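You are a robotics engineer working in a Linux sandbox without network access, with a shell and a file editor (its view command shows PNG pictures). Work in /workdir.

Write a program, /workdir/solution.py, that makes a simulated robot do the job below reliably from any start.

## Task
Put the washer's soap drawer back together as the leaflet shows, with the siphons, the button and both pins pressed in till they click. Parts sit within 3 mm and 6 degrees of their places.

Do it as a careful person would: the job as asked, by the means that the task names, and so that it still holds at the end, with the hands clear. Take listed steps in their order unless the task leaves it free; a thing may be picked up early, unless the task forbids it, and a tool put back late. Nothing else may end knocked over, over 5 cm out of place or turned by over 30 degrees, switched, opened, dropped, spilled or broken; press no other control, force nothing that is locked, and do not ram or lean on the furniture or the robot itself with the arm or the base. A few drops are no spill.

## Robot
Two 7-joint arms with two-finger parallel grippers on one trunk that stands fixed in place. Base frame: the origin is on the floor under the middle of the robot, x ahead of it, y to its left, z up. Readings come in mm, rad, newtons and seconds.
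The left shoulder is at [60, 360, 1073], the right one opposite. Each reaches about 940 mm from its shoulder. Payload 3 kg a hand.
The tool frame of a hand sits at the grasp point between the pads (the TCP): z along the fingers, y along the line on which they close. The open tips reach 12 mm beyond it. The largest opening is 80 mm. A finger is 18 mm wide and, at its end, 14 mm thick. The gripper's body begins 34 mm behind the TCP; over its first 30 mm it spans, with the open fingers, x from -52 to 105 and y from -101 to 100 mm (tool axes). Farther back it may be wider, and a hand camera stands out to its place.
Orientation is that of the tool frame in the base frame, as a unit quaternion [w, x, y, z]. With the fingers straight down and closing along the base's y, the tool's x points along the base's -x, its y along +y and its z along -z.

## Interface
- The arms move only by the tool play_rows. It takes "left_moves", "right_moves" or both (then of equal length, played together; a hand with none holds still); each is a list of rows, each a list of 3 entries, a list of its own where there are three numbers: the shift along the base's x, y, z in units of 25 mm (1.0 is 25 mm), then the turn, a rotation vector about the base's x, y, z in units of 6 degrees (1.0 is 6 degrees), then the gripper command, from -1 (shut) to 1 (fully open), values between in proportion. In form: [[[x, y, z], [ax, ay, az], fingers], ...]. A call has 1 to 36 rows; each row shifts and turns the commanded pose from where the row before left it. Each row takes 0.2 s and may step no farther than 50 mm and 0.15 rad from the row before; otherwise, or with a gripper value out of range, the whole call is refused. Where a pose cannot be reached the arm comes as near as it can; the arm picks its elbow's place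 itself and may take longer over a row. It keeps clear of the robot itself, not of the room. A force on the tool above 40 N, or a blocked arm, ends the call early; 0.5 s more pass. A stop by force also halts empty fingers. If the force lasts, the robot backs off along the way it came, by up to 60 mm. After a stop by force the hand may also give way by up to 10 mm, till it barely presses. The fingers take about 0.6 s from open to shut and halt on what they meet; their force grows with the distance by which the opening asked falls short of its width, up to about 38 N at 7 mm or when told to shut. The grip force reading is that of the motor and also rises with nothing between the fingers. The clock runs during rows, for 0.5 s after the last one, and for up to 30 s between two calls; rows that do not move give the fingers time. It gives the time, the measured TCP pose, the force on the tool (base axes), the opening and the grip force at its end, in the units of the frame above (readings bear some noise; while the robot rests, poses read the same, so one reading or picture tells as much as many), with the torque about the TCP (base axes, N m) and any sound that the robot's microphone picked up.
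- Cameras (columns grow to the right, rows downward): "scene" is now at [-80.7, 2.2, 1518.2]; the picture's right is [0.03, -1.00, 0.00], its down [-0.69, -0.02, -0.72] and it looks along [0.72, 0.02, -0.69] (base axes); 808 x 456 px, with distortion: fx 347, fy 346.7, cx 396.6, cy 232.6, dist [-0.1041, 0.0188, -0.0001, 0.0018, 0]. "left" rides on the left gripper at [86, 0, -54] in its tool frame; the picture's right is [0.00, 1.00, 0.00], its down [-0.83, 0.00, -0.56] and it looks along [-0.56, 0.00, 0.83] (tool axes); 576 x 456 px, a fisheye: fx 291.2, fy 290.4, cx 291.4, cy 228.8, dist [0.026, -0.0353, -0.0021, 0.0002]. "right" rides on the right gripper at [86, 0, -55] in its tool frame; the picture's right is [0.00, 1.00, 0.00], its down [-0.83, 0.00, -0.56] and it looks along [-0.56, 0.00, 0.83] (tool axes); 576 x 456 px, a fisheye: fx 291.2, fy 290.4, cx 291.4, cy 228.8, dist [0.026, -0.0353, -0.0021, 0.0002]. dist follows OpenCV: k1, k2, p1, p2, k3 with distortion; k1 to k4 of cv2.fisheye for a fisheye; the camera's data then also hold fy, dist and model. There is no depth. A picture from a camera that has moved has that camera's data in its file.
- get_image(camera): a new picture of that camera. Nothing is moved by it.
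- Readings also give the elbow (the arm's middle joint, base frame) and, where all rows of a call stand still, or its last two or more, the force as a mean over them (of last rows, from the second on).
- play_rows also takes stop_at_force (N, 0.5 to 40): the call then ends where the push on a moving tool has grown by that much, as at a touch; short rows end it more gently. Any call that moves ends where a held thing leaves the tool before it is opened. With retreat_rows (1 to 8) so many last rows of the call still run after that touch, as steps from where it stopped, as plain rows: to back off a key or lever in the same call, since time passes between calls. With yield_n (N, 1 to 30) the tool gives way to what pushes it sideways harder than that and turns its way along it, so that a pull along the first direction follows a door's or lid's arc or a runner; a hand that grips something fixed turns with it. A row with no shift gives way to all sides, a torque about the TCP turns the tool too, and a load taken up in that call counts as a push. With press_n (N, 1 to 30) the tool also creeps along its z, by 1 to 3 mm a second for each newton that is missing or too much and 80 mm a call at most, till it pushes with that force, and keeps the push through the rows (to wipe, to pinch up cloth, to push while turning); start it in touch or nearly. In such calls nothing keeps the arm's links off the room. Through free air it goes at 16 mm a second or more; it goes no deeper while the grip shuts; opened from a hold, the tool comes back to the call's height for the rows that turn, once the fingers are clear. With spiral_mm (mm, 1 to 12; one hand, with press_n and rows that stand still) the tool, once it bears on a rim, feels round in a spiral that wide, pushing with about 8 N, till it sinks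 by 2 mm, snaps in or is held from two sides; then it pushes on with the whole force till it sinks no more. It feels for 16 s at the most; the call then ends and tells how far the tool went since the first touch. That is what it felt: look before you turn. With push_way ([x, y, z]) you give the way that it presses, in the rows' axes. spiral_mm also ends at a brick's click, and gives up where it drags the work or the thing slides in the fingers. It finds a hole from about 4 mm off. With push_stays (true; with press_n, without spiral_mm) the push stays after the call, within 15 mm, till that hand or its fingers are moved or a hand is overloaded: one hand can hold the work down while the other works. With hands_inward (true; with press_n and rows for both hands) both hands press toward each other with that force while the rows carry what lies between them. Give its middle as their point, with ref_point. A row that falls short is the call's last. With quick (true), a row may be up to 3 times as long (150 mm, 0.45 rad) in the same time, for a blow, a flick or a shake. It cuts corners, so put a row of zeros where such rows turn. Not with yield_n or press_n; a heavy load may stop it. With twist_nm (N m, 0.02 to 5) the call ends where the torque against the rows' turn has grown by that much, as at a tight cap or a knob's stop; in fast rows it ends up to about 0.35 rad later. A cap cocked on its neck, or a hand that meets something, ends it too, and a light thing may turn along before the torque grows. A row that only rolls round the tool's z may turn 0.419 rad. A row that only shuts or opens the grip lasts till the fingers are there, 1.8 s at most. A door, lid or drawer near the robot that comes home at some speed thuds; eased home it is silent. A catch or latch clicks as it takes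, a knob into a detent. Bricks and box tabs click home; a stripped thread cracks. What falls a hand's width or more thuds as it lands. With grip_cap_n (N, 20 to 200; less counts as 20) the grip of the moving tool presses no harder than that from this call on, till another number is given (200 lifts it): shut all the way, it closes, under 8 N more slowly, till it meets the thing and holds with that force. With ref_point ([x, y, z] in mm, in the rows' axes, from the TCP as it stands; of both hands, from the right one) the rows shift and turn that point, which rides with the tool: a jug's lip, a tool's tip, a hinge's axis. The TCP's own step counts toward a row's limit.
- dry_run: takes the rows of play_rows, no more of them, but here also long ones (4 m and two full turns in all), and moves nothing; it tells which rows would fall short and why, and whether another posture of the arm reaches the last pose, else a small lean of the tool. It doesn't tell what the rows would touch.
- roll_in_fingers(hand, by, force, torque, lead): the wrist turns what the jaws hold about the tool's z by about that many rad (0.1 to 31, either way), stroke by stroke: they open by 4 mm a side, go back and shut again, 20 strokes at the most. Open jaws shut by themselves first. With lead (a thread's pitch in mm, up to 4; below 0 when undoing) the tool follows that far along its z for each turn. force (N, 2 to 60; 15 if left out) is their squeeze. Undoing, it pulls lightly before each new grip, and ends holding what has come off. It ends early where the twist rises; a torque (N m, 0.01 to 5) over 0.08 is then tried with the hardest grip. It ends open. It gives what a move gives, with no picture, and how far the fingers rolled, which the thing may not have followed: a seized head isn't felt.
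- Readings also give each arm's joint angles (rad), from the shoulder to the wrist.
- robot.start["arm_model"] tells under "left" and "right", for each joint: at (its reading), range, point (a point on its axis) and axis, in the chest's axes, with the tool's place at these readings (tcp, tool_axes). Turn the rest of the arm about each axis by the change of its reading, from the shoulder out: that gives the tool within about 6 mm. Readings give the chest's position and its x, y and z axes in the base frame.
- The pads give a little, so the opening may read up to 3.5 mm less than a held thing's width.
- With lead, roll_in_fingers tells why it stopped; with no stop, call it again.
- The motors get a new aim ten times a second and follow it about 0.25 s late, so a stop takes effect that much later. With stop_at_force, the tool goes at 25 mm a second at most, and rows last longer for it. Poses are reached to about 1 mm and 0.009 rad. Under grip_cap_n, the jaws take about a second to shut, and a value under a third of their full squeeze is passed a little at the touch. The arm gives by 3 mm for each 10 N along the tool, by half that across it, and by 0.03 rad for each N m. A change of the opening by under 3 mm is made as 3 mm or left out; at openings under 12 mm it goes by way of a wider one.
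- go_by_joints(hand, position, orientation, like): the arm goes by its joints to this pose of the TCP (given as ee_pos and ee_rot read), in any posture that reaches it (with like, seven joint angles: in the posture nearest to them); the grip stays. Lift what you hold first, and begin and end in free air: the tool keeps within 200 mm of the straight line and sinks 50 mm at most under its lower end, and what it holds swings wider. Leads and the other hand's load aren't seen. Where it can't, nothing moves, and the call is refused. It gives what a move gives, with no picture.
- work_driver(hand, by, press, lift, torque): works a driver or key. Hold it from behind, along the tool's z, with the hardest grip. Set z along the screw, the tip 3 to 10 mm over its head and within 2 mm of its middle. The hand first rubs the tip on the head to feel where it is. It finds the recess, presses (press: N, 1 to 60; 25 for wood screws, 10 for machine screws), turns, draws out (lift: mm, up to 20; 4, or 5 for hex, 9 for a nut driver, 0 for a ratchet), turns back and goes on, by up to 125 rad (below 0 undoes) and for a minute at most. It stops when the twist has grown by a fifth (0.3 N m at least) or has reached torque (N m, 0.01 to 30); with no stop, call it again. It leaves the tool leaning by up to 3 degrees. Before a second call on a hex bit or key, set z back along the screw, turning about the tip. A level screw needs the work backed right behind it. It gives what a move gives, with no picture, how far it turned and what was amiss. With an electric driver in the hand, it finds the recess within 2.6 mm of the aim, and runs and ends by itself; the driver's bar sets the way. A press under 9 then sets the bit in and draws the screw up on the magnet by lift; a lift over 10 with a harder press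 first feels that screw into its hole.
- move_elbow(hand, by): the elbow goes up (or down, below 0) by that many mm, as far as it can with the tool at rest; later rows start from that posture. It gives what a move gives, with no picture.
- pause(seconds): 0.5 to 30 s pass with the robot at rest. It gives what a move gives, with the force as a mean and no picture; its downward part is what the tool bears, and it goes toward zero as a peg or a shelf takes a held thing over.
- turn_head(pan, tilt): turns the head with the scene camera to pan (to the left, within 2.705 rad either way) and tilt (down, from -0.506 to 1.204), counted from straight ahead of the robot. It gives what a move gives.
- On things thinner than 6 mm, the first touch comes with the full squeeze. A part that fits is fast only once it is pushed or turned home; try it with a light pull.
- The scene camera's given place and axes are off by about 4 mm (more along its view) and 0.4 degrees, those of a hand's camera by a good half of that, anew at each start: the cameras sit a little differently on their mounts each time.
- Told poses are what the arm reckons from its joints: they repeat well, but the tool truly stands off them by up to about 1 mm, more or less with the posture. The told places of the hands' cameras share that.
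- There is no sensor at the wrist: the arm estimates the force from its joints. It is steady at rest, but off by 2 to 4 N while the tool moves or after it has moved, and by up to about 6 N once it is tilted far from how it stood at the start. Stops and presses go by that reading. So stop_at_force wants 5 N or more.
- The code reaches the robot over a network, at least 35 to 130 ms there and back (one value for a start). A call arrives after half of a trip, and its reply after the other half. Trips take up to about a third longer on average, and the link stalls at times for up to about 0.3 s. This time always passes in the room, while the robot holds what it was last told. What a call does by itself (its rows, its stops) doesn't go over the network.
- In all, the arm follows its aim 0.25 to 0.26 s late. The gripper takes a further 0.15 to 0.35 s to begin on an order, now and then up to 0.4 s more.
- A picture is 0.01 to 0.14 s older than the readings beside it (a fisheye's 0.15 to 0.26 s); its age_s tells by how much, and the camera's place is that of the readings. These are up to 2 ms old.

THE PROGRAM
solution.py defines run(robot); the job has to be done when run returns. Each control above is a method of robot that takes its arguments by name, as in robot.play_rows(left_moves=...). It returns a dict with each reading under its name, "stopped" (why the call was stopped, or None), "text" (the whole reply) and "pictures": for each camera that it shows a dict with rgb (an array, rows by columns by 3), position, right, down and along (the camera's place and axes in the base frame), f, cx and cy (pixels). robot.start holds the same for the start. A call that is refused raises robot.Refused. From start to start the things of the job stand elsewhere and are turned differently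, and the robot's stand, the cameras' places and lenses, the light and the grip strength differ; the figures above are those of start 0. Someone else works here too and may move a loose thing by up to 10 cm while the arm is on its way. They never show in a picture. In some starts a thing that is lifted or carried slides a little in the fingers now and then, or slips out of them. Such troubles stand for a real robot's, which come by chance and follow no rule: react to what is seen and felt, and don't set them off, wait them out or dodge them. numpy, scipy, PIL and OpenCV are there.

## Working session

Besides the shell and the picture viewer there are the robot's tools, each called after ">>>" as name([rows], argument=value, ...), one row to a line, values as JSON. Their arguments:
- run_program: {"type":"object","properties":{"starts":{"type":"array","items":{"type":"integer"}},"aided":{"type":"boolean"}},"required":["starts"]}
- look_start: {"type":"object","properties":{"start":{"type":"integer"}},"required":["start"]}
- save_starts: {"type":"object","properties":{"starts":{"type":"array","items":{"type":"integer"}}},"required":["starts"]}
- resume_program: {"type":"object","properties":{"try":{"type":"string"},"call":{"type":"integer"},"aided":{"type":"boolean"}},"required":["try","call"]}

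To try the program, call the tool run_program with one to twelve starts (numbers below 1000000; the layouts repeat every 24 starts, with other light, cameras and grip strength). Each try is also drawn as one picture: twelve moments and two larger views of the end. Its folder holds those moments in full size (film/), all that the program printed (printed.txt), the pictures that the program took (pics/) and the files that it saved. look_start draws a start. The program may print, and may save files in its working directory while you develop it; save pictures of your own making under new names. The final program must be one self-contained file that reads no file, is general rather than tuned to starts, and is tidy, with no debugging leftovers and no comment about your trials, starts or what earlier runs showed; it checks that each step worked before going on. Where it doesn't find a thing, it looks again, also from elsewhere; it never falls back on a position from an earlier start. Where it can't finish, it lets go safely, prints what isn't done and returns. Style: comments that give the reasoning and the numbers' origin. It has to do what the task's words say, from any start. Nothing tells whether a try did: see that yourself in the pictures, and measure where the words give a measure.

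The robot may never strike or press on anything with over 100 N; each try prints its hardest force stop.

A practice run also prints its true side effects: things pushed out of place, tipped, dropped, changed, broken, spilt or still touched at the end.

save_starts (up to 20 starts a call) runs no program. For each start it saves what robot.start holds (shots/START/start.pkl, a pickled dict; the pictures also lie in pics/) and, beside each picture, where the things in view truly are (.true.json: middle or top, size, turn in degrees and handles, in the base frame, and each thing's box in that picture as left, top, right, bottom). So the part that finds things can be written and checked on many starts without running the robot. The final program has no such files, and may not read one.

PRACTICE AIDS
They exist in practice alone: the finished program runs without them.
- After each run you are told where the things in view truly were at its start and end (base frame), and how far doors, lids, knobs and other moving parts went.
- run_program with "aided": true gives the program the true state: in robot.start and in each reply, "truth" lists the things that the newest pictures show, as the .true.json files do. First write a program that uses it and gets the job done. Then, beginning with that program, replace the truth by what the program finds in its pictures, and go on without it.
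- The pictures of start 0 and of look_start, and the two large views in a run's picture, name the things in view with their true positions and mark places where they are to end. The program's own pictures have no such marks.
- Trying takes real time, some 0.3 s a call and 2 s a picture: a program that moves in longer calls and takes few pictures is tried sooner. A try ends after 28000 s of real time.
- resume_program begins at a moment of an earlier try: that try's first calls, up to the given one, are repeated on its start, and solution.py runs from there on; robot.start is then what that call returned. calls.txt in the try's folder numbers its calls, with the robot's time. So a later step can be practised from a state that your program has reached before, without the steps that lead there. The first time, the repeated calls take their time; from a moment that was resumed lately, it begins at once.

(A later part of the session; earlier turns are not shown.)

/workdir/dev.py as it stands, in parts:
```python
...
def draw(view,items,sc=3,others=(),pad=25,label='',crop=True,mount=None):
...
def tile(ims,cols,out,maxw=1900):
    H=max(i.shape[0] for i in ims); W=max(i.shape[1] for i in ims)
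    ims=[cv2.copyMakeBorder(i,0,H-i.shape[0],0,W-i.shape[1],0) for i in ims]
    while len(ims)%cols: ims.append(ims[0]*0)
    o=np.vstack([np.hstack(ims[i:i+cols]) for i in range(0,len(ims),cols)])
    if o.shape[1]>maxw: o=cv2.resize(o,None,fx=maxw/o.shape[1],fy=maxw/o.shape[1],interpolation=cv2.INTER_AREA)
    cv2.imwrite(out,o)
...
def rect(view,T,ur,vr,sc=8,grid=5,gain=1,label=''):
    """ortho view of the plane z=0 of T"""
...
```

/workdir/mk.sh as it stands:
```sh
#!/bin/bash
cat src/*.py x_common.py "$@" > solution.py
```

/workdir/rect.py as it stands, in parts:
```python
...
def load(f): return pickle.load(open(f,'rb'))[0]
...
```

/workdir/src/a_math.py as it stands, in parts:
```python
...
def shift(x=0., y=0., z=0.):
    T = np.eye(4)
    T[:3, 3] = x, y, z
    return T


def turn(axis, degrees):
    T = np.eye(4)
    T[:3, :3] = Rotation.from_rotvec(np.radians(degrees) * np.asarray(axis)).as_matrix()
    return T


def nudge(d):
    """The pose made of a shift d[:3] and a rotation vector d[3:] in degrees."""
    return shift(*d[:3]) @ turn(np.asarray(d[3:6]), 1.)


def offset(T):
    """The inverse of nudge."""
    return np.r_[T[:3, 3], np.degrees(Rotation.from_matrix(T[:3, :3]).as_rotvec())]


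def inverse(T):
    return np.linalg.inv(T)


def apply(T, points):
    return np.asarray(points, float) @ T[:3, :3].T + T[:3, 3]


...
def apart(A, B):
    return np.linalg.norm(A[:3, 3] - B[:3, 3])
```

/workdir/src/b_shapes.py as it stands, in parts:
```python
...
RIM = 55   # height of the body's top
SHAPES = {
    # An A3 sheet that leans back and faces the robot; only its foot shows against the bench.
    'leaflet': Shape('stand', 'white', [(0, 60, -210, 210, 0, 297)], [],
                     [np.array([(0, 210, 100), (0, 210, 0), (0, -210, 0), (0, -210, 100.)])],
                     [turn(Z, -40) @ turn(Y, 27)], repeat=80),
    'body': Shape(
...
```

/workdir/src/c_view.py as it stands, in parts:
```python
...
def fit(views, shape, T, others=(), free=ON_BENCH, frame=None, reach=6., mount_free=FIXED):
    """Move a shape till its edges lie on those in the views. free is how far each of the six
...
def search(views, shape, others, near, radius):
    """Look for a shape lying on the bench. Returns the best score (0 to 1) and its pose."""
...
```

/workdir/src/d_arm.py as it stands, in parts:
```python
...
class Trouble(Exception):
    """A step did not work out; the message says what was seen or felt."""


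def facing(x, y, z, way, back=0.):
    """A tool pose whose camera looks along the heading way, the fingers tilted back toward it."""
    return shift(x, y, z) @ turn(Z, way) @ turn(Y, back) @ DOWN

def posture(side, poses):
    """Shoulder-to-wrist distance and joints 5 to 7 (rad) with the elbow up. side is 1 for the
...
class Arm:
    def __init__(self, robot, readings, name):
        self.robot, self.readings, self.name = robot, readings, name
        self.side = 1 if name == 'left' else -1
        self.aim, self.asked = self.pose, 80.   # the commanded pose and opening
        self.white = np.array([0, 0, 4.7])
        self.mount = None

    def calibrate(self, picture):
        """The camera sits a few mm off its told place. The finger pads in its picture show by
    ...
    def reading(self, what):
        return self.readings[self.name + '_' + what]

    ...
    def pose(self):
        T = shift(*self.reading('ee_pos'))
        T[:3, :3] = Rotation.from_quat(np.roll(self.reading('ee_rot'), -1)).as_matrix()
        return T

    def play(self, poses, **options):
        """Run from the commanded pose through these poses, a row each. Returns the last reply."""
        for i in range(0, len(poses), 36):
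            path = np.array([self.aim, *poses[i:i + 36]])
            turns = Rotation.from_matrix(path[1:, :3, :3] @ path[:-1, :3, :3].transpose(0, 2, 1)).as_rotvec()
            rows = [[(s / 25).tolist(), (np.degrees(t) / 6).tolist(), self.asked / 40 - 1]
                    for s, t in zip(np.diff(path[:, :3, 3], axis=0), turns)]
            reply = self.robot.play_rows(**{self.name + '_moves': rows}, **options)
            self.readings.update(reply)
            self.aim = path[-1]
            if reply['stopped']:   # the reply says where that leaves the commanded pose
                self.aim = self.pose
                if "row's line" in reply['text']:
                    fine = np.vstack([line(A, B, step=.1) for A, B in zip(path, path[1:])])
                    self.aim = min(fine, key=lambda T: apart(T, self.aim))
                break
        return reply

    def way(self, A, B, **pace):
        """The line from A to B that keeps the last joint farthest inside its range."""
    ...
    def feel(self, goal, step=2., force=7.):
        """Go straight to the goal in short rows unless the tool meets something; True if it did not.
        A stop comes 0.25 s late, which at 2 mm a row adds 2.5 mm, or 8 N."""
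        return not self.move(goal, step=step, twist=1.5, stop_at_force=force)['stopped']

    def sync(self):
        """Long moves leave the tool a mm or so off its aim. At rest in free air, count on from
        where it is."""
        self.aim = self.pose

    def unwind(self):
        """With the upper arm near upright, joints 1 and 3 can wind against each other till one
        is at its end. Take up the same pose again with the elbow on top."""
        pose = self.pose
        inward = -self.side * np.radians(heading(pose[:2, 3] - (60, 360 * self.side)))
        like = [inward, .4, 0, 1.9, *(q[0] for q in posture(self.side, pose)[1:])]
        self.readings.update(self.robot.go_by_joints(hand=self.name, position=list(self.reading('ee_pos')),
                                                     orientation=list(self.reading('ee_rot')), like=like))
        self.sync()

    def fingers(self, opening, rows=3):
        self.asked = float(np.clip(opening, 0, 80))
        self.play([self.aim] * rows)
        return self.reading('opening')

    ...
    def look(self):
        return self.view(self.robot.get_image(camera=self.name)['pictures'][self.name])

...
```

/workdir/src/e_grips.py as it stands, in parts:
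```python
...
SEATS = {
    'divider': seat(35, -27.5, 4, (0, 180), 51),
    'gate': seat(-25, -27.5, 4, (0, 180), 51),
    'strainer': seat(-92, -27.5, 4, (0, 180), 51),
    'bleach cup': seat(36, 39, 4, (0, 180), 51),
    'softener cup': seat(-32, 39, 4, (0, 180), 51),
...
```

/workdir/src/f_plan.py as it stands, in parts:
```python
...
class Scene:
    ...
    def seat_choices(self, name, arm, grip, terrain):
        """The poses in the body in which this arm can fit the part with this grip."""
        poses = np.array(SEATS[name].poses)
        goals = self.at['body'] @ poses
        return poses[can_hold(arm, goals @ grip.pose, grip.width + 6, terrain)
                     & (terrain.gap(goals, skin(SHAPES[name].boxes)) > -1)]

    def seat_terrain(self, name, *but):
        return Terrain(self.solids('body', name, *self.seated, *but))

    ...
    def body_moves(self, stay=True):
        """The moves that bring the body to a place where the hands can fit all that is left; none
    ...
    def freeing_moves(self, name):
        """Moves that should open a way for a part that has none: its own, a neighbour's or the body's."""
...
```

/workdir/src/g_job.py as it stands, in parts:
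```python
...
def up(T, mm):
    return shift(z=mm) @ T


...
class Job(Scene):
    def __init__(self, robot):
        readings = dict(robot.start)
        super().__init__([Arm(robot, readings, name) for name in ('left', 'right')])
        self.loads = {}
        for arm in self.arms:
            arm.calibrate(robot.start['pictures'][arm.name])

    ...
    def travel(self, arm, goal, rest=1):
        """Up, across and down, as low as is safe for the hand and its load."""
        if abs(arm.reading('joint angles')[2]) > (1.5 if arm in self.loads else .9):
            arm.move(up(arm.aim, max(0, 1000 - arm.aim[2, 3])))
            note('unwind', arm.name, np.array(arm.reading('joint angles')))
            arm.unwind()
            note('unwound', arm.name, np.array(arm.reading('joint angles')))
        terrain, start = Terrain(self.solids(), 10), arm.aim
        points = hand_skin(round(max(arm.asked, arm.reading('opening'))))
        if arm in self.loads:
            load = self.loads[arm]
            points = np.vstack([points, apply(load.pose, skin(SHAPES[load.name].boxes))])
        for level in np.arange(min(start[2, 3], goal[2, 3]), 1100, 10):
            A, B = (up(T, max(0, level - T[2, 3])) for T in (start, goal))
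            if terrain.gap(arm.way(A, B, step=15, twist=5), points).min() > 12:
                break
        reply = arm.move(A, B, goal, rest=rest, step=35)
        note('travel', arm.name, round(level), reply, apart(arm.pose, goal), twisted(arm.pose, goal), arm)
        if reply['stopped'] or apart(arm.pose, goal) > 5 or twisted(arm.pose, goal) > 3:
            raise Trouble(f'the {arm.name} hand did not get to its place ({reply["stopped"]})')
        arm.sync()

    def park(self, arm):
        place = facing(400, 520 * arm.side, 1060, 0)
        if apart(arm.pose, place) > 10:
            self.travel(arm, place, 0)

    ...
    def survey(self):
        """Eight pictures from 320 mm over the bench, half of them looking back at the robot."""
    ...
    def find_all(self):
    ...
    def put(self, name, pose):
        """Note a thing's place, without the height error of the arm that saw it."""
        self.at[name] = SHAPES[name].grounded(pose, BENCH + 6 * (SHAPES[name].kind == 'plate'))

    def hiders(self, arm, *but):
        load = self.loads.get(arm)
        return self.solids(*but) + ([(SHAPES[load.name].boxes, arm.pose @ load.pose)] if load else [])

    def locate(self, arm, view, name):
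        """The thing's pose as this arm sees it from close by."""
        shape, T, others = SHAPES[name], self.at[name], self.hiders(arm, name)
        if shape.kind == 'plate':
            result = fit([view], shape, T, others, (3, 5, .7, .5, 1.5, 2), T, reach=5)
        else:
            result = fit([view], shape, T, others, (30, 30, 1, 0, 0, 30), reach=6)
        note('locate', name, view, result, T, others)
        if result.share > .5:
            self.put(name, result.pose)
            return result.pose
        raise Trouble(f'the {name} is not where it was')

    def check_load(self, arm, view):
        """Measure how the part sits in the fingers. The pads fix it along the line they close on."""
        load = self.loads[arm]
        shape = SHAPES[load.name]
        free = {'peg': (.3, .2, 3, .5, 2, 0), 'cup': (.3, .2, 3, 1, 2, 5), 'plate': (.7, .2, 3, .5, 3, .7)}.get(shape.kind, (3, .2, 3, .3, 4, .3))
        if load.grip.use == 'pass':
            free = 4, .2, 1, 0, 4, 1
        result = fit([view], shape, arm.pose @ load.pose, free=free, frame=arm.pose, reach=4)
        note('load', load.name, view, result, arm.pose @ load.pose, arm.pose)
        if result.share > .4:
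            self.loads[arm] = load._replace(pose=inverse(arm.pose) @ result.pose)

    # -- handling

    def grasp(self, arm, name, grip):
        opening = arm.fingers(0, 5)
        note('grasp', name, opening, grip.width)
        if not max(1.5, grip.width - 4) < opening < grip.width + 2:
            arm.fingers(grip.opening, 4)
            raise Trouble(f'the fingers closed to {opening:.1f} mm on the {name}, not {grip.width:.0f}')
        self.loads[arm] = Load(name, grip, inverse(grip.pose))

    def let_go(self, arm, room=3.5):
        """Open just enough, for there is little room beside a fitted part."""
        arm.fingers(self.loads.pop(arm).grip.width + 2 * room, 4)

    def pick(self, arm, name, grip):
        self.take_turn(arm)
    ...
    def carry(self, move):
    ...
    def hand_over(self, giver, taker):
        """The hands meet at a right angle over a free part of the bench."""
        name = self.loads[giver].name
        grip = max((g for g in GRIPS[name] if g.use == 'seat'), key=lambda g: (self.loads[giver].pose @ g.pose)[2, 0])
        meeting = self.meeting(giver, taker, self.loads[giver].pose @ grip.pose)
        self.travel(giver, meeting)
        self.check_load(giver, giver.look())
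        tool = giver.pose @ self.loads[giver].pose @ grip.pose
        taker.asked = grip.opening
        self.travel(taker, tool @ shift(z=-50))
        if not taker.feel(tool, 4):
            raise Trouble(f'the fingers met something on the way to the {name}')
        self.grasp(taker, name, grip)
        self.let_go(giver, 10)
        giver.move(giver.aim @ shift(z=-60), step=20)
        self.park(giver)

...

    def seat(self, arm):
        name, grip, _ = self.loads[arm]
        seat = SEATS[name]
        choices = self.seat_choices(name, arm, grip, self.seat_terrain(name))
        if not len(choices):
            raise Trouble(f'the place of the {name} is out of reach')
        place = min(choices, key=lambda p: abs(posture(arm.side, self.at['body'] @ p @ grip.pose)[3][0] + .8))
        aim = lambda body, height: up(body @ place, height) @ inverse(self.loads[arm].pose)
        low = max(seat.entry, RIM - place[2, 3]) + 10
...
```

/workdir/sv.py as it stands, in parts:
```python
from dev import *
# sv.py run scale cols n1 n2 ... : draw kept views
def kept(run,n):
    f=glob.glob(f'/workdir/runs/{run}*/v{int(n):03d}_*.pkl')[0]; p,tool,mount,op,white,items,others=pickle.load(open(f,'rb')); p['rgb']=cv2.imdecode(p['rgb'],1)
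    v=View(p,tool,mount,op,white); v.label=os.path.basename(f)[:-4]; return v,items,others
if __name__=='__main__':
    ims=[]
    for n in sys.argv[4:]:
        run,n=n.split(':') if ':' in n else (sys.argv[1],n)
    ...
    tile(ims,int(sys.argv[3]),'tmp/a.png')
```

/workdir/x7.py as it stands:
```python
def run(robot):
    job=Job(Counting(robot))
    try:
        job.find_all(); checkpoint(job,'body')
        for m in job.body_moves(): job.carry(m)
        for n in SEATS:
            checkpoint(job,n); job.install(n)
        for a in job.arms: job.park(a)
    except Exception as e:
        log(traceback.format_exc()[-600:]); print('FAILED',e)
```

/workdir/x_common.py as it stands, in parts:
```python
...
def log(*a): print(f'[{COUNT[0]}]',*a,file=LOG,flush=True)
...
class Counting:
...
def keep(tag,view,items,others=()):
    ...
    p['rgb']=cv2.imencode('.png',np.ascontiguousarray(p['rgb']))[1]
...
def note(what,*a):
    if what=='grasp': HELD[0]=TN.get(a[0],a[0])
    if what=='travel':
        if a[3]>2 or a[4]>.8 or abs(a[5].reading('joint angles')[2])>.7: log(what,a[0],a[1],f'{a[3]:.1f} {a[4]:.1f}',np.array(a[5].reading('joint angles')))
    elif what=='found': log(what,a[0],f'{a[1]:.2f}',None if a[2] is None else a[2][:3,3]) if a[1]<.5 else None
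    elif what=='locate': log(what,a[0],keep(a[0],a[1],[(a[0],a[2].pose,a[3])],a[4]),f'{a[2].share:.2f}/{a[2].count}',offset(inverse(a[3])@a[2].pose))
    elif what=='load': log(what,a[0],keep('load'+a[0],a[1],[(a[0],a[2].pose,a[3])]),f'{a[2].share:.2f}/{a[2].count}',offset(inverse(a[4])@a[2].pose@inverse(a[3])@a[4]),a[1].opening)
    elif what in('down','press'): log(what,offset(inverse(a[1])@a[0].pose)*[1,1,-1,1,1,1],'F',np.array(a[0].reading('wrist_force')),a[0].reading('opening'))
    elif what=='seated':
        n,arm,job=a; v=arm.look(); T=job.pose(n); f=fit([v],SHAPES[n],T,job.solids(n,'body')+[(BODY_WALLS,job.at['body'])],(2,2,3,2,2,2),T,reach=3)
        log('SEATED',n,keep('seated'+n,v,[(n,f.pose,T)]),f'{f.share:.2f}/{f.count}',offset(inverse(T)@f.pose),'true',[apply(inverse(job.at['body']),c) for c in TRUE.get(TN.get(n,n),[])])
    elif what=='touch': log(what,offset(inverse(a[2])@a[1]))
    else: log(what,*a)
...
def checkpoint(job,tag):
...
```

>>> run_program(starts=[8,20,3], aided=true)

```text
start 8: the program ran to its end; ended at 326 s after 194 calls; force stops 1, the hardest at 42 N; side effects: sd cover is still touched; picture: runs/018_start8/film.png
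truly, at the start (base frame, mm): soap drawer body middle [594.0, 128.0, 772.0], turned -174.0 degrees; strainer middle [724.0, 355.0, 778.0], turned -87.0 degrees; gel gate middle [726.0, 305.0, 779.0], turned -87.0 degrees; prewash divider middle [722.0, 405.0, 778.0], turned -87.0 degrees; softener cup middle [584.0, 319.0, 762.0], turned -64.0 degrees; bleach cup middle [491.0, 420.0, 762.0], turned -94.0 degrees; cup cover middle [812.0, 78.0, 749.0], turned -110.0 degrees; drawer front middle [852.0, -335.0, 775.0], turned 169.0 degrees; softener siphon middle [522.0, -12.0, 751.0], turned -85.0 degrees; bleach siphon middle [697.0, -71.0, 751.0], turned 162.0 degrees; release button middle [498.0, -304.0, 751.0], turned -100.0 degrees; locking pin middle [639.0, -408.0, 748.0], turned -88.0 degrees; locking pin middle [618.0, -161.0, 748.0], turned 109.0 degrees; draining block middle [724.0, 355.0, 751.0], turned -87.0 degrees; pin holder middle [680.0, -350.0, 752.0], turned -90.0 degrees
truly, at the end (base frame, mm): soap drawer body middle [457.0, 120.0, 772.0], turned 176.0 degrees; strainer middle [555.0, 141.0, 776.0], turned 176.0 degrees; gel gate middle [488.0, 145.0, 777.0], turned 176.0 degrees; prewash divider middle [428.0, 149.0, 776.0], turned 176.0 degrees; softener cup middle [487.0, 83.0, 807.0], turned -2.0 degrees; bleach cup middle [423.0, 82.0, 766.0], turned -3.0 degrees; cup cover middle [601.0, 116.0, 834.0], turned 11.0 degrees; drawer front middle [852.0, -335.0, 775.0], turned 169.0 degrees; softener siphon middle [484.0, 61.0, 824.0], turned -84.0 degrees; bleach siphon middle [423.0, 82.0, 781.0], turned 95.0 degrees; release button middle [498.0, -304.0, 751.0], turned -100.0 degrees; locking pin middle [639.0, -408.0, 748.0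], turned -88.0 degrees; locking pin middle [618.0, -161.0, 748.0], turned 109.0 degrees; draining block middle [724.0, 355.0, 751.0], turned -87.0 degrees; leaflet middle [997.0, 46.0, 873.0], turned -91.0 degrees; pin holder middle [680.0, -350.0, 752.0], turned -90.0 degrees
FAILED the body is not where it was

start 20: the program ran to its end; ended at 217 s after 120 calls; force stops 0; side effects: sd cup0 is still touched; picture: runs/018_start20/film.png
truly, at the start (base frame, mm): soap drawer body middle [675.0, 107.0, 772.0], turned 81.0 degrees; strainer middle [667.0, 338.0, 778.0], turned -96.0 degrees; gel gate middle [662.0, 288.0, 779.0], turned -96.0 degrees; prewash divider middle [673.0, 387.0, 778.0], turned -96.0 degrees; softener cup middle [882.0, 318.0, 762.0], turned -54.0 degrees; bleach cup middle [629.0, 498.0, 762.0], turned 130.0 degrees; cup cover middle [491.0, 315.0, 749.0], turned 69.0 degrees; drawer front middle [592.0, -145.0, 775.0], turned -45.0 degrees; softener siphon middle [669.0, -377.0, 751.0], turned 41.0 degrees; bleach siphon middle [541.0, 17.0, 751.0], turned -72.0 degrees; release button middle [779.0, -119.0, 751.0], turned 72.0 degrees; locking pin middle [841.0, -338.0, 748.0], turned 3.0 degrees; locking pin middle [553.0, -326.0, 748.0], turned -179.0 degrees; draining block middle [667.0, 338.0, 751.0], turned -96.0 degrees; pin holder middle [680.0, -300.0, 752.0], turned -90.0 degrees
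truly, at the end (base frame, mm): soap drawer body middle [661.0, 102.0, 772.0], turned 85.0 degrees; strainer middle [681.0, 5.0, 776.0], turned 85.0 degrees; gel gate middle [686.0, 72.0, 777.0], turned 85.0 degrees; prewash divider middle [692.0, 131.0, 777.0], turned 85.0 degrees; softener cup middle [618.0, 70.0, 827.0], turned 84.0 degrees; bleach cup middle [612.0, 119.0, 826.0], turned -120.0 degrees; cup cover middle [491.0, 315.0, 749.0], turned 69.0 degrees; drawer front middle [592.0, -145.0, 775.0], turned -45.0 degrees; softener siphon middle [669.0, -377.0, 751.0], turned 41.0 degrees; bleach siphon middle [541.0, 17.0, 751.0], turned -72.0 degrees; release button middle [779.0, -119.0, 751.0], turned 72.0 degrees; locking pin middle [841.0, -338.0, 748.0], turned 3.0 degrees; locking pin middle [553.0, -326.0, 748.0], turned -179.0 degrees; draining block middle [667.0, 338.0, 751.0], turned -96.0 degrees; leaflet middle [968.0, 20.0, 873.0], turned -93.0 degrees; pin holder middle [680.0, -300.0, 752.0], turned -90.0 degrees
FAILED the body is not where it was

start 3: the program ran to its end; ended at 431 s after 239 calls; force stops 0; side effects: none; picture: runs/018_start3/film.png
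truly, at the start (base frame, mm): soap drawer body middle [660.0, 189.0, 772.0], turned 82.0 degrees; strainer middle [638.0, 425.0, 778.0], turned -91.0 degrees; gel gate middle [637.0, 375.0, 779.0], turned -91.0 degrees; prewash divider middle [639.0, 475.0, 778.0], turned -91.0 degrees; softener cup middle [547.0, 591.0, 762.0], turned 140.0 degrees; bleach cup middle [502.0, 344.0, 762.0], turned 4.0 degrees; cup cover middle [498.0, 196.0, 749.0], turned -78.0 degrees; drawer front middle [789.0, -24.0, 775.0], turned 178.0 degrees; softener siphon middle [506.0, -5.0, 751.0], turned 84.0 degrees; bleach siphon middle [621.0, 10.0, 751.0], turned -72.0 degrees; release button middle [685.0, -315.0, 751.0], turned -24.0 degrees; locking pin middle [736.0, -175.0, 748.0], turned -104.0 degrees; locking pin middle [683.0, -43.0, 748.0], turned -95.0 degrees; draining block middle [638.0, 425.0, 751.0], turned -91.0 degrees; pin holder middle [680.0, -250.0, 752.0], turned -90.0 degrees; leaflet middle [955.0, 50.0, 873.0], turned -92.0 degrees
truly, at the end (base frame, mm): soap drawer body middle [688.0, 236.0, 772.0], turned -173.0 degrees; strainer middle [779.0, 275.0, 776.0], turned -173.0 degrees; gel gate middle [713.0, 267.0, 777.0], turned -173.0 degrees; prewash divider middle [654.0, 260.0, 777.0], turned -173.0 degrees; softener cup middle [728.0, 203.0, 766.0], turned -173.0 degrees; bleach cup middle [659.0, 193.0, 766.0], turned -173.0 degrees; cup cover middle [694.0, 197.0, 804.0], turned 7.0 degrees; drawer front middle [789.0, -24.0, 775.0], turned 178.0 degrees; softener siphon middle [728.0, 202.0, 782.0], turned -97.0 degrees; bleach siphon middle [659.0, 193.0, 781.0], turned -84.0 degrees; release button middle [599.0, -365.0, 751.0],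 turned 13.0 degrees; locking pin middle [736.0, -175.0, 748.0], turned -104.0 degrees; locking pin middle [683.0, -43.0, 748.0], turned -95.0 degrees; pin holder middle [680.0, -250.0, 752.0], turned -90.0 degrees; draining block middle [638.0, 425.0, 751.0], turned -91.0 degrees; leaflet middle [955.0, 50.0, 873.0], turned -92.0 degrees
FAILED the button is not where it was
```

```bash
cd /workdir; echo ==8; sed -n '/checkpoint softener cup/,/checkpoint softener siphon/p' runs/018_start8/log.txt | cut -c1-170 | head -48; echo ==20; sed -n '/checkpoint bleach cup/,/checkpoint softener cup/p' runs/018_start20/log.txt | cut -c1-170;  echo ==3; grep -e unw -e travel -e TRUTH -e snap runs/018_start3/log.txt | cut -c1-170
```

```text
==8
[96] == checkpoint softener cup
[97] travel left 838 1.0 0.5 [-1.   0.7  1.   2.2 -1.   0.8 -2. ]
[98] locate softener cup v025 0.77/278 [-0.6  4.4 -2.3  0.   0.  -0.3]
[102] grasp softener cup 8.9 10
[104] travel left 866 0.4 0.4 [-0.3  0.7  0.8  1.9 -0.7  0.9 -0.6]
[105] load softener cup v026 0.60/248 [ 0.4  0.  -1.5 -0.3  1.1  0.2] 8.9
[105] locate body v027 0.95/362 [ 0.3 -1.8 -0.9  0.   0.   0. ]
[105] miss [ 1.7 -0.4 19.4  0.  -1.2  0.1]
[107] load softener cup v028 0.66/248 [ 0.1  0.  -0.1  0.2 -0.2 -0. ] 8.9
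[107] locate body v029 0.94/326 [-0.4 -0.4 -0.7  0.   0.  -0.1]
[107] miss [ 0.3  0.8 -0.1 -0.2  0.1  0. ]
[108] down [-1.4 -0.  56.2  0.2 -0.1 -0. ] F [0.6 0.2 0.5] 8.9
[109] down [-0.1  0.5 53.7  0.2 -0.1 -0. ] F [ 0.3 -0.3  0. ] 8.9
[110]    >> stopped in row 7 (left hand): felt
[110] down [-0.9  0.8 49.   0.   0.2 -0. ] F [ 1.  -0.3 -0.4] 8.9
[113] SEATED softener cup v030 0.00/32 [-0.  0.  0.  0.  0. -0.] true [array([-32.3,  39.5,  63. ])]
[113] == checkpoint bleach siphon
[115] locate bleach siphon v031 0.92/109 [ 1.3  0.5  2.2 -0.1  0.   0. ]
[119] grasp bleach siphon 16.6 18.0
[121] travel left 772 1.2 0.6 [-0.3  1.4  1.1  1.5 -0.7  0.5 -1. ]
[122] load bleach siphon v032 0.62/81 [ 1.8 -0.  -0.2 -0.   0.4  0.4] 16.6
[125] grasp bleach siphon 21.5 23.0
[128] unwind left [-0.5  1.2  1.3  1.7 -0.6  0.7 -0.9]
[129] unwound left [ 0.3  0.5  0.1  1.6  0.9  0.8 -1.7]
[132] load bleach siphon v033 0.77/94 [ 0.1 -0.   1.5 -0.  -0.2  0. ] 21.5
[132] locate body v034 0.76/337 [-0.2  0.1 -0.9  0.   0.  -0.2]
[132] miss [-0.5  0.5 17.2 -0.2  0.2 -0. ]
[134] load bleach siphon v035 0.61/93 [ 0.   0.   0.1 -0.  -0.4 -0. ] 21.5
[134] locate body v036 0.74/342 [ 0.1 -0.2 -1.   0.   0.   0.1]
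[134] miss [ 0.5  0.1  0.4  0.3  0.6 -0.1]
[135] down [ 0.5 -0.1 35.1  0.2 -0.1  0.1] F [-0.4 -0.4  0.3] 21.5
[136] down [ 0.8 -0.1 31.3  0.1  0.4  0.1] F [ 1.1 -0.8  0.4] 21.5
[137] down [ 0.8 -0.  21.6  0.1  0.4  0.1] F [0.  1.3 0.5] 21.5
[138] down [0.4 0.1 4.4 0.1 0.4 0.1] F [-0.5  1.5  0.1] 21.5
[139] down [-0.2 -0.2  1.7  0.1  0.4  0.1] F [-1.4 -0.9  5.5] 21.5
[140] press [-0.4 -0.3  1.6  0.2  0.3  0.1] F [-1.3  0.5  9.7] 21.5
[141] press [-0.7 -0.5  1.4  0.3  0.2  0.1] F [-2.1 -0.1 13.2] 21.5
[142]    >> heard: snap
[142] press [-0.7 -0.4  0.5  0.2  0.1  0.2] F [-3.1 -3.5 13.8] 21.5
[146] SEATED bleach siphon v037 0.31/39 [ 0.2  0.3 -0.5 -0.3  0.2 -0.1] true [array([35.1, 39.6, 41. ])]
[146] == checkpoint softener siphon
==20
[79] == checkpoint bleach cup
[81] locate bleach cup v019 0.73/282 [ 1.6  0.8 -1.4  0.   0.   0.4]
[85] grasp bleach cup 8.8 10
[88] load bleach cup v020 0.92/237 [-0.5  0.1 -1.  -0.6 -0.3 -0.5] 8.8
[88] locate body v021 0.96/249 [-0.5  0.6  0.   0.   0.   0.2]
[88] miss [ 1.3  0.9 18.8  0.4  0.1  0.1]
[90] load bleach cup v022 0.91/237 [-0.2  0.   0.1  0.2  0.2  0.2] 8.8
[90] locate body v023 0.96/264 [-0.2  0.2 -0.1  0.   0.   0.1]
[90] miss [ 0.8 -0.2 -0.   0.2 -0.1 -0.2]
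[91] down [-0.5  0.1 57.4  0.4 -0.1 -0.2] F [-0.7  0.2 -0.1] 8.8
[92] down [ 0.7 -0.5 53.1 -0.1  0.1 -0.1] F [ 0.  -0.8  0.7] 8.8
[93]    >> stopped in row 7 (left hand): felt
[93] down [-0.5 -0.7 48.1 -0.1  0.1 -0.1] F [-1.2 -1.8 -0.3] 8.8
[96] SEATED bleach cup v024 0.00/32 [0. 0. 0. 0. 0. 0.] true [array([36.5, 40.2, 62. ])]
[96] == checkpoint softener cup
==3
[28] travel left 829 1.4 0.3 [-0.5  1.   0.9  1.7 -1.   0.9 -2.2]
[34] unwind left [-0.6  0.7  1.2  1.7 -0.7  1.2 -2.3]
[35] unwound left [ 0.2  0.4  0.   1.7 -0.   1.  -2.8]
[36] travel left 861 2.5 0.4 [ 0.5  0.6 -0.7  2.   0.5  0.7  1. ]
[55] travel left 856 1.0 0.5 [ 0.7  0.5 -0.7  2.1  0.5  0.7  1.2]
[74] travel left 856 1.0 0.2 [ 0.6  0.5 -0.7  2.1  0.5  0.7  1.1]
[93] travel left 828 0.4 0.4 [ 0.9  0.3 -0.8  2.6  0.5  0.4  1.3]
[139] travel right 773 1.0 0.3 [-0.6  1.1  1.   2.1 -0.3  0.2 -1.3]
[146] unwind right [-0.9  0.9  1.4  2.2 -0.2  0.5 -1.2]
[147] unwound right [ 0.5  0.2 -0.1  2.1  1.1  0.9 -2. ]
[149] travel left 840 1.5 0.2 [ 1.   0.6 -0.8  1.9  0.6  0.8 -1.6]
[160]    >> heard: snap
[178] travel left 803 1.0 0.5 [ 2.   0.6 -2.5  2.6  0.4  1.1 -0.8]
[186] travel right 773 1.4 0.4 [-0.6  1.2  1.   2.1 -0.8  0.2 -0.8]
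[188] unwind left [ 2.   0.6 -2.5  2.6  0.4  1.1 -0.8]
[189] unwound left [-0.4 -0.5 -0.   2.6  0.   1.  -0.4]
[195] unwind right [-1.   1.1  1.5  2.2 -0.7  0.5 -0.8]
[196] unwound right [ 0.7  0.1 -0.3  2.2  1.1  0.8 -2. ]
[238]    TRUTH moved release button [ 685. -315.  751.] -> [ 599. -365.  751.] 13.0 92
```

```bash
cd /workdir && cat > t20.py <<'E'
from sv import *
ims=[]
for run,n,nb in (('018_start20',24,23),('018_start8',30,29)):
    v,items,others=kept(run,n); ims.append(cv2.resize(draw(v,[],2,crop=False,label=v.label)[200:800,200:950],None,fx=.9,fy=.9))
v,items,others=kept('018_start20',17); T=items[0][1]
ims.append(rect(v,T@shift(z=55),(-72,76),(5,72),sc=9,gain='auto',label='top'))
v,items,others=kept('018_start8',18); T=kept('018_start8',17)[1][0][1]
ims.append(rect(v,T@shift(z=55),(-72,76),(5,72),sc=9,gain='auto',label='top'))
tile([np.hstack(ims[:2])]+ims[2:],1,'tmp/a.png')
E
python t20.py
```

```text
(no output)
```

View /workdir/tmp/a.png

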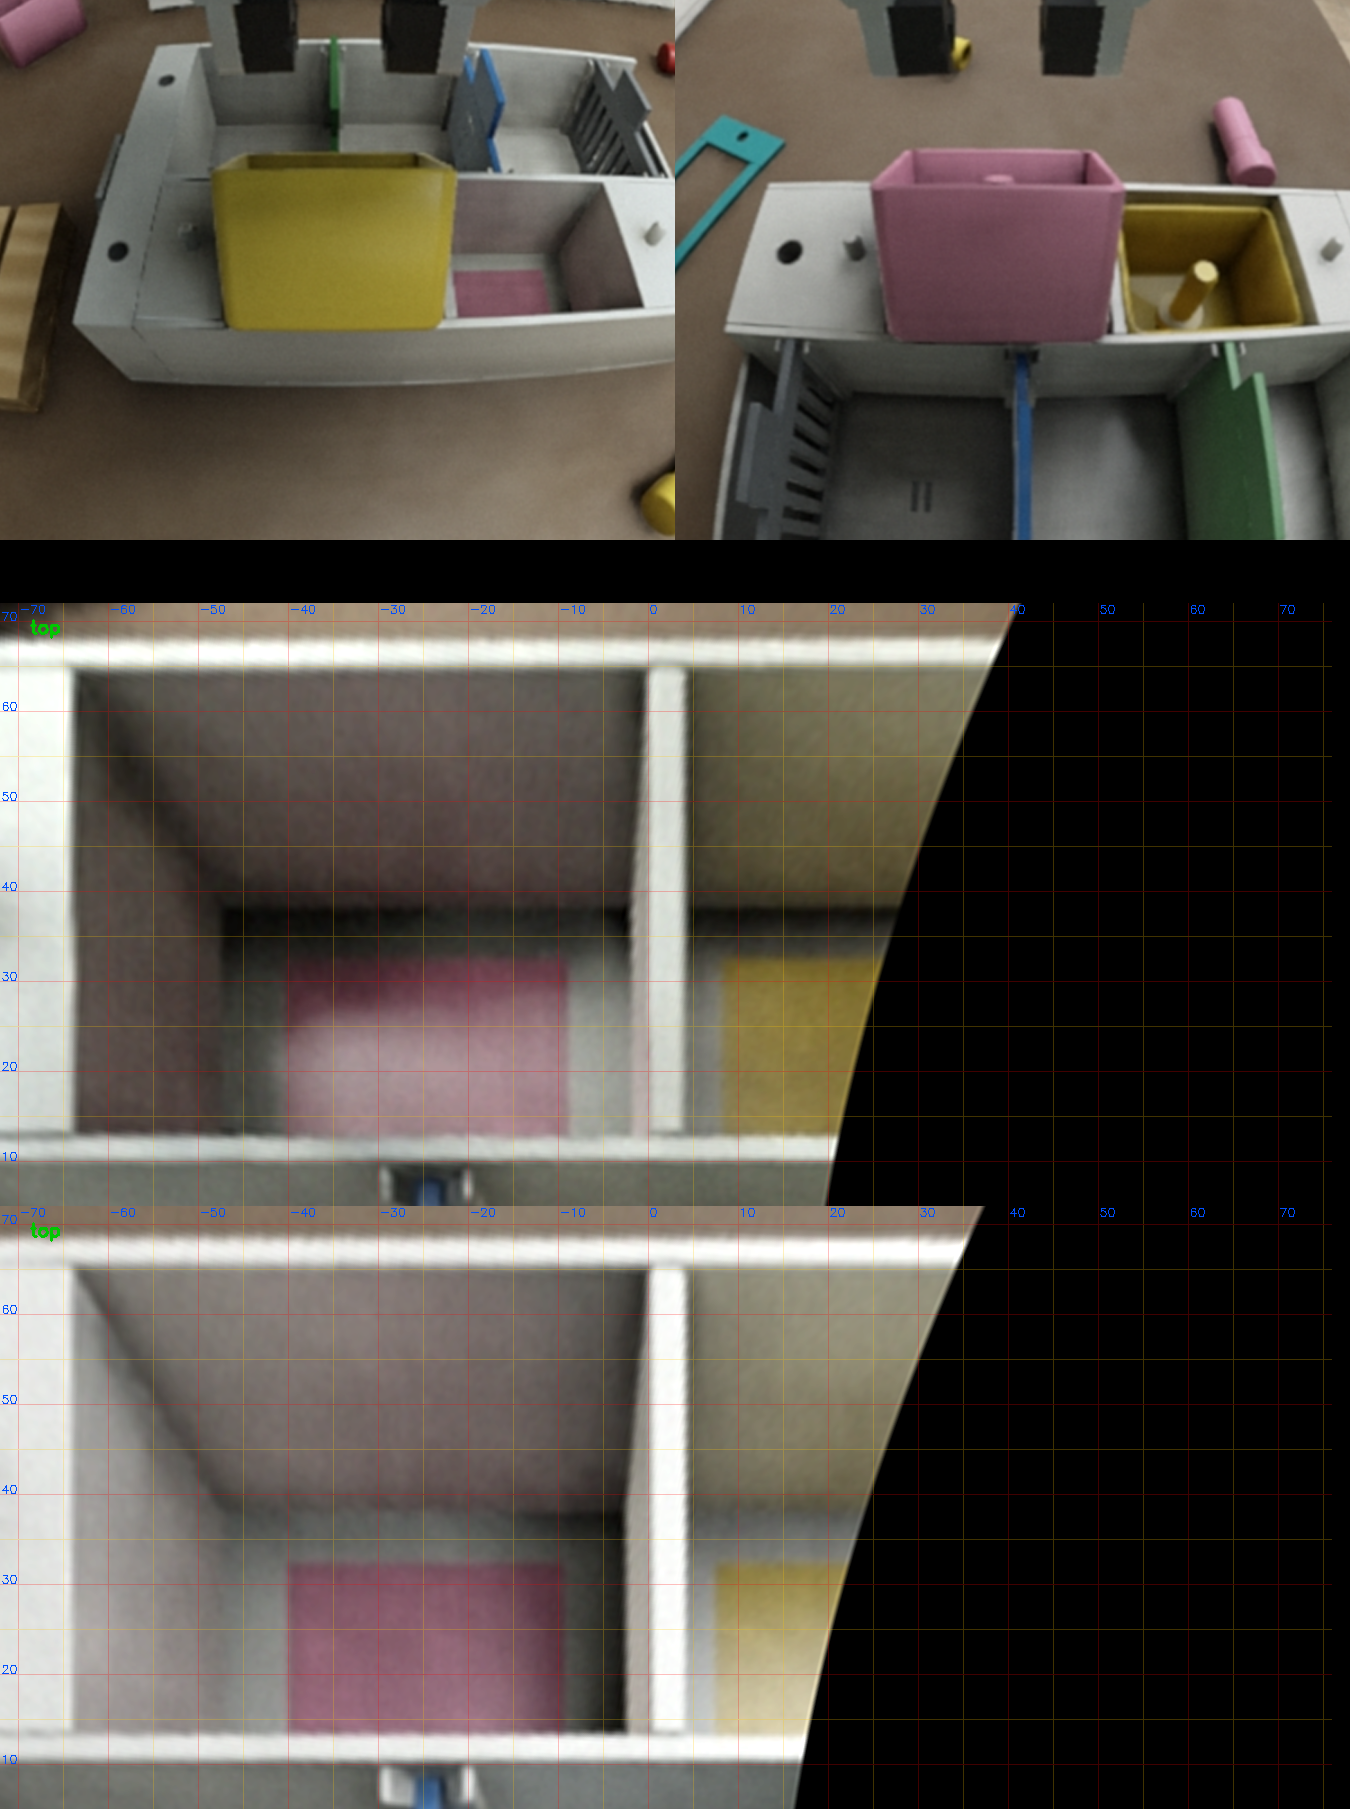

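```bash
cd /workdir && cat > t20.py <<'E'
from sv import *
for run,n,nb,name in (('018_start20',24,23,'bleach cup'),('018_start8',30,29,'softener cup')):
    v,items,others=kept(run,n); B=kept(run,nb)[1][0][1]; B=fit([v],SHAPES['body'],B,[(SHAPES[name].boxes,shift(z=45)@items[0][2])],(30,30,3,0,0,30),reach=3).pose
    for h in (36,43,50):
        f=fit([v],SHAPES[name],shift(z=h)@items[0][2],[],(3,3,6,5,5,3),reach=4); print(h,f.share,offset(inverse(B)@f.pose@turn(Z,180*(inverse(B)@f.pose)[0,0].__lt__(0))))
    vv,it,_=kept(run,nb-1); print('in hand',offset(inverse(vv.tool)@it[0][1]@turn(Z,-90)@turn(X,180)), 'eye',apply(inverse(B),vv.eye))
E
python t20.py; ls runs/018_start20/pics | tail -5; python - <<'E'
import json,glob
for f in sorted(glob.glob('/workdir/runs/018_start20/pics/*.true.json'))[-9:]:
    print(f[-24:],[(t['centre'],t['yaw'],t['tilt']) for t in json.load(open(f)) if t['name'] in('bleach cup','soap drawer body')])
E
```

```text
36 0.2943396226415094 [40.44 39.99 42.68  7.74 -7.1   3.73]
43 0.3025830258302583 [39.84 41.47 45.7   8.55 -7.1   3.79]
50 0.2962962962962963 [39.79 41.65 45.9   8.92 -7.05  3.83]
in hand [-0.8   0.47 37.1  -0.42 -0.11 -0.3 ] eye [ 38.96 123.67 153.74]
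36 0.27205882352941174 [-31.87  37.64  41.97  -7.35  -2.15   1.38]
43 0.27205882352941174 [-32.45  37.26  44.36  -8.62  -0.11   0.5 ]
50 0.26811594202898553 [-33.13  37.4   44.91  -6.97   1.11   1.17]
in hand [ 1.12  0.12 36.41 -0.08  0.91  0.19] eye [-28.97 -44.09 150.61]
136_left.png
144_left.json
144_left.png
146_left.json
146_left.png
```

```bash
cd /workdir && python - <<'E'
s=open('src/d_arm.py').read()
a=s.index("    def sync(self"); b=s.index("    def unwind(self")
s=s[:a]+'''    def sync(self, share=1.):
        """Long moves leave the tool a mm or so off its aim. At rest in free air, count on from
        where it is. Each landing scatters by 0.4 mm, so fine work takes only a share of the error."""
        self.aim = self.aim @ nudge(share * offset(inverse(self.aim) @ self.pose))

'''+s[b:]
s=s.replace('''    """A step did not work out; the message says what was seen or felt."""
''','''    """A step did not work out; the message says what was seen or felt."""


class Lost(Trouble):
    """The fingers no longer hold their part."""
''')
s=s.replace('''                    self.aim = min(fine, key=lambda T: apart(T, self.aim))
                break
''','''                    self.aim = min(fine, key=lambda T: apart(T, self.aim))
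                break
        if self.load and self.reading('opening') < .5 * self.load.grip.width:
            raise Lost(f'the {self.load.name} slipped out of the fingers')
''')
s=s.replace("        self.mount = None\n","        self.mount = None\n        self.load = None\n")
open('src/d_arm.py','w').write(s)
s=open('src/g_job.py').read()
s=s.replace("        self.loads = {}\n","").replace("self.loads.get(arm)","arm.load").replace("arm in self.loads","arm.load").replace("self.loads[arm]","arm.load").replace("self.loads[giver]","giver.load")
s=s.replace("        arm.fingers(self.loads.pop(arm).grip.width + 2 * room, 4)","        width, arm.load = arm.load.grip.width, None\n        arm.fingers(width + 2 * room, 4)")
s=s.replace("> (1.5 if arm.load else .9):","> 1.7:")
a=s.index("    def locate(self"); b=s.index("    # -- handling")
s=s[:a]+'''    def locate(self, arm, view, name):
        """The thing's pose as this arm sees it from close by. Only the body is wide enough to
        show its distance; the others are taken to stand on the bench."""
        shape, T, others = SHAPES[name], self.at[name], self.hiders(arm, name)
        if shape.kind == 'plate':
            result = fit([view], shape, T, others, (3, 5, .7, .5, 1.5, 2), T, reach=5)
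        else:
            result = fit([view], shape, T, others, (30, 30, 1 if name == 'body' else .1, 0, 0, 30), reach=6)
        note('locate', name, view, result, T, others)
        if result.share > .5:
            self.put(name, result.pose)
            return result.pose
        self.find_again(arm, name)
        raise Trouble(f'the {name} was not where it had been')

    def find_again(self, arm, name):
        """A thing may have been moved by 10 cm: look round its old place from higher up."""
        near, views = apply(self.at[name], SHAPES[name].middle), []
        for height in (960, 1040):
            self.travel(arm, up(arm.aim, height - arm.aim[2, 3]))
            views.append(arm.look())
        score, pose = search(views, SHAPES[name], self.hiders(arm, name, *self.seated), near, 130)
        note('again', name, score, pose)
        if score > .3:
            self.put(name, pose)

    def check_load(self, arm, view):
        """The part's pose in the tool frame. The pads fix it along the line they close on, and
        their grooves centre what is round or thin, unless it has slid."""
        load = arm.load
        shape, T = SHAPES[load.name], arm.pose @ load.pose
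        free = {'peg': (.1, 0, 3, .1, .3, 0), 'cup': (.1, 0, 3, .1, .1, 5),
                'plate': (.5, 0, 3, .3, 2, .3)}.get(shape.kind, (3, .1, 3, .2, 3, .2))
        if load.grip.use != 'seat':
            free = 4, .2, 2, .5, 4, 1
        best = fit([view], shape, T, free=free, frame=arm.pose, reach=4)
        note('load', load.name, view, best, T, arm.pose)
        if best.share < .75:
            slid = max((fit([view], shape, up(arm.pose @ turn(Y, pitch) @ load.pose, -sag), reach=5,
                            free=np.maximum(free, (3, 0, 5, 0, 6, 0)), frame=arm.pose)
                        for sag in (2, 8) for pitch in (0, -9, 9)), key=lambda f: f.share)
            if slid.share > best.share + .15:
                best = slid
                note('load', load.name, view, best, T, arm.pose)
                arm.load = load._replace(pose=inverse(arm.pose) @ best.pose)
        return inverse(arm.pose) @ best.pose if best.share > .3 else load.pose

'''+s[b:]
s=s.replace("""        self.check_load(giver, giver.look())
        tool = giver.pose @ giver.load.pose @ grip.pose""","""        tool = giver.pose @ self.check_load(giver, giver.look()) @ grip.pose""")
a=s.index("    def seat(self, arm)")
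s=s[:a]+'''    def line_up(self, arm, place, height):
        """Hover with the part this high over its place. Returns the tool's pose with the part seated."""
        for _ in range(4):
            view = arm.look()
            goal = self.locate(arm, view, 'body') @ place @ inverse(self.check_load(arm, view))
            miss = offset(inverse(arm.pose) @ up(goal, height))
            note('miss', miss)
            if np.abs(miss).max() < 2:
                break
            if not arm.feel(up(goal, height), 4, 8):
                raise Trouble(f'the {arm.load.name} met something above its place')
            arm.sync(.5)
        return goal

    def lower(self, arm, goal, entry, wiggle):
        """Feel down to the seat; True if the part got there. Through its first 5 mm it may circle
        with this radius, sinking 2 mm a turn, so that an edge caught on a rim comes free."""
        arm.feel(up(goal, entry + 6), 3, 8)
        arm.sync(.5)
        arm.feel(up(goal, entry + 3), 3, 8)
        note('down', arm, goal)
        heights = np.arange(entry + 3, entry - 5.1, -.25 if wiggle else -1.3)
        path = [shift(*wiggle * np.array([np.cos(h * np.pi), np.sin(h * np.pi)]), h) @ goal for h in heights]
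        if not arm.play(path, stop_at_force=12 if wiggle else 7)['stopped'] and arm.feel(up(goal, 4), 4, 10):
            arm.feel(up(goal, -2), 1.2, 8)
        note('down', arm, goal)
        return arm.pose[2, 3] < goal[2, 3] + min(5, entry / 2)

    def press(self, arm):
        """Push harder by about 4 N a call till the catch snaps, then ease off."""
        for _ in range(12):
            reply = arm.move(up(arm.aim, -2), step=1, rest=1)
            if 'snap' in reply['text'] or reply['stopped']:
                break
        note('pressed', np.array(arm.reading('wrist_force')))
        arm.move(up(arm.aim, arm.pose[2, 3] - arm.aim[2, 3] - 1), step=4)
        return 'snap' in reply['text']

    def seat(self, arm):
        name, grip, _ = arm.load
        seat = SEATS[name]
        choices = self.seat_choices(name, arm, grip, self.seat_terrain(name))
        if not len(choices):
            raise Trouble(f'the place of the {name} is out of reach')
        place = min(choices, key=lambda p: abs(posture(arm.side, self.at['body'] @ p @ grip.pose)[3][0] + .8))
        low = max(seat.entry, RIM - place[2, 3]) + 10
        self.travel(arm, up(self.at['body'] @ place, max(low + 12, 82 - place[2, 3])) @ inverse(arm.load.pose))
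        for wiggle in (0, 1.2, 2, 1.2):
            goal = self.line_up(arm, place, low)
            if self.lower(arm, goal, seat.entry, wiggle) and (not seat.clicks or self.press(arm)):
                break
            arm.move(up(arm.aim, goal[2, 3] + low - arm.aim[2, 3]), step=6, rest=1)
            arm.sync()
        else:
            raise Trouble(f'the {name} does not go into its place')
        self.let_go(arm)
        self.seated[name] = place
        arm.move(up(arm.aim, 50), step=15, rest=1)
        note('seated', name, arm, self)

    def step(self, name):
        """One step toward fitting the part, from whatever state the hands are in."""
        holder = next((arm for arm in self.arms if arm.load), None)
        if holder and holder.load.grip.use == 'pass':
            self.hand_over(holder, self.arms[self.arms[0] is holder])
        elif holder:
            self.seat(holder)
        elif way := self.way(name):
            self.pick(way.arm, name, way.grip)
        else:
            for move in self.freeing_moves(name):
                self.carry(move)

    def install(self, name):
        troubles = 0
        while name not in self.seated:
            try:
                self.step(name)
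            except Lost:
                raise
            except Trouble as trouble:
                note('TROUBLE', trouble)
                troubles += 1
                if troubles > 2:
                    raise
'''
open('src/g_job.py','w').write(s)
s=open('x_common.py').read()
s=s.replace("    elif what=='touch'","    elif what=='miss': log(what,a[0]) if 2<np.abs(a[0]).max()<8 else None\n    elif what=='touch'")
open('x_common.py','w').write(s)
open('x7.py','w').write('''def dump(job):
    for a in job.arms: a.load=None; a.asked=80.
    HELD[0]=None
    for a in job.arms: a.sync(); a.move(up(a.aim,max(0,1000-a.aim[2,3])))
    for v in job.survey(): keep('survey',v,[])
    checkpoint(job,'dump')
def run(robot):
    job=Job(Counting(robot))
    try:
        job.find_all(); checkpoint(job,'body')
        for k in range(3):
            try:
                for m in job.body_moves(): job.carry(m)
                break
            except Lost: raise
            except Trouble as e: log('TROUBLE',e)
        for n in SEATS:
            checkpoint(job,n); job.install(n)
        for a in job.arms: job.park(a)
        print('DONE')
    except Exception as e:
        log(traceback.format_exc()[-300:]); print('FAILED',e)
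        if isinstance(e,Lost): dump(job)
''')
E
./mk.sh x7.py; python -c "import solution"
```

```text
(no output)
```

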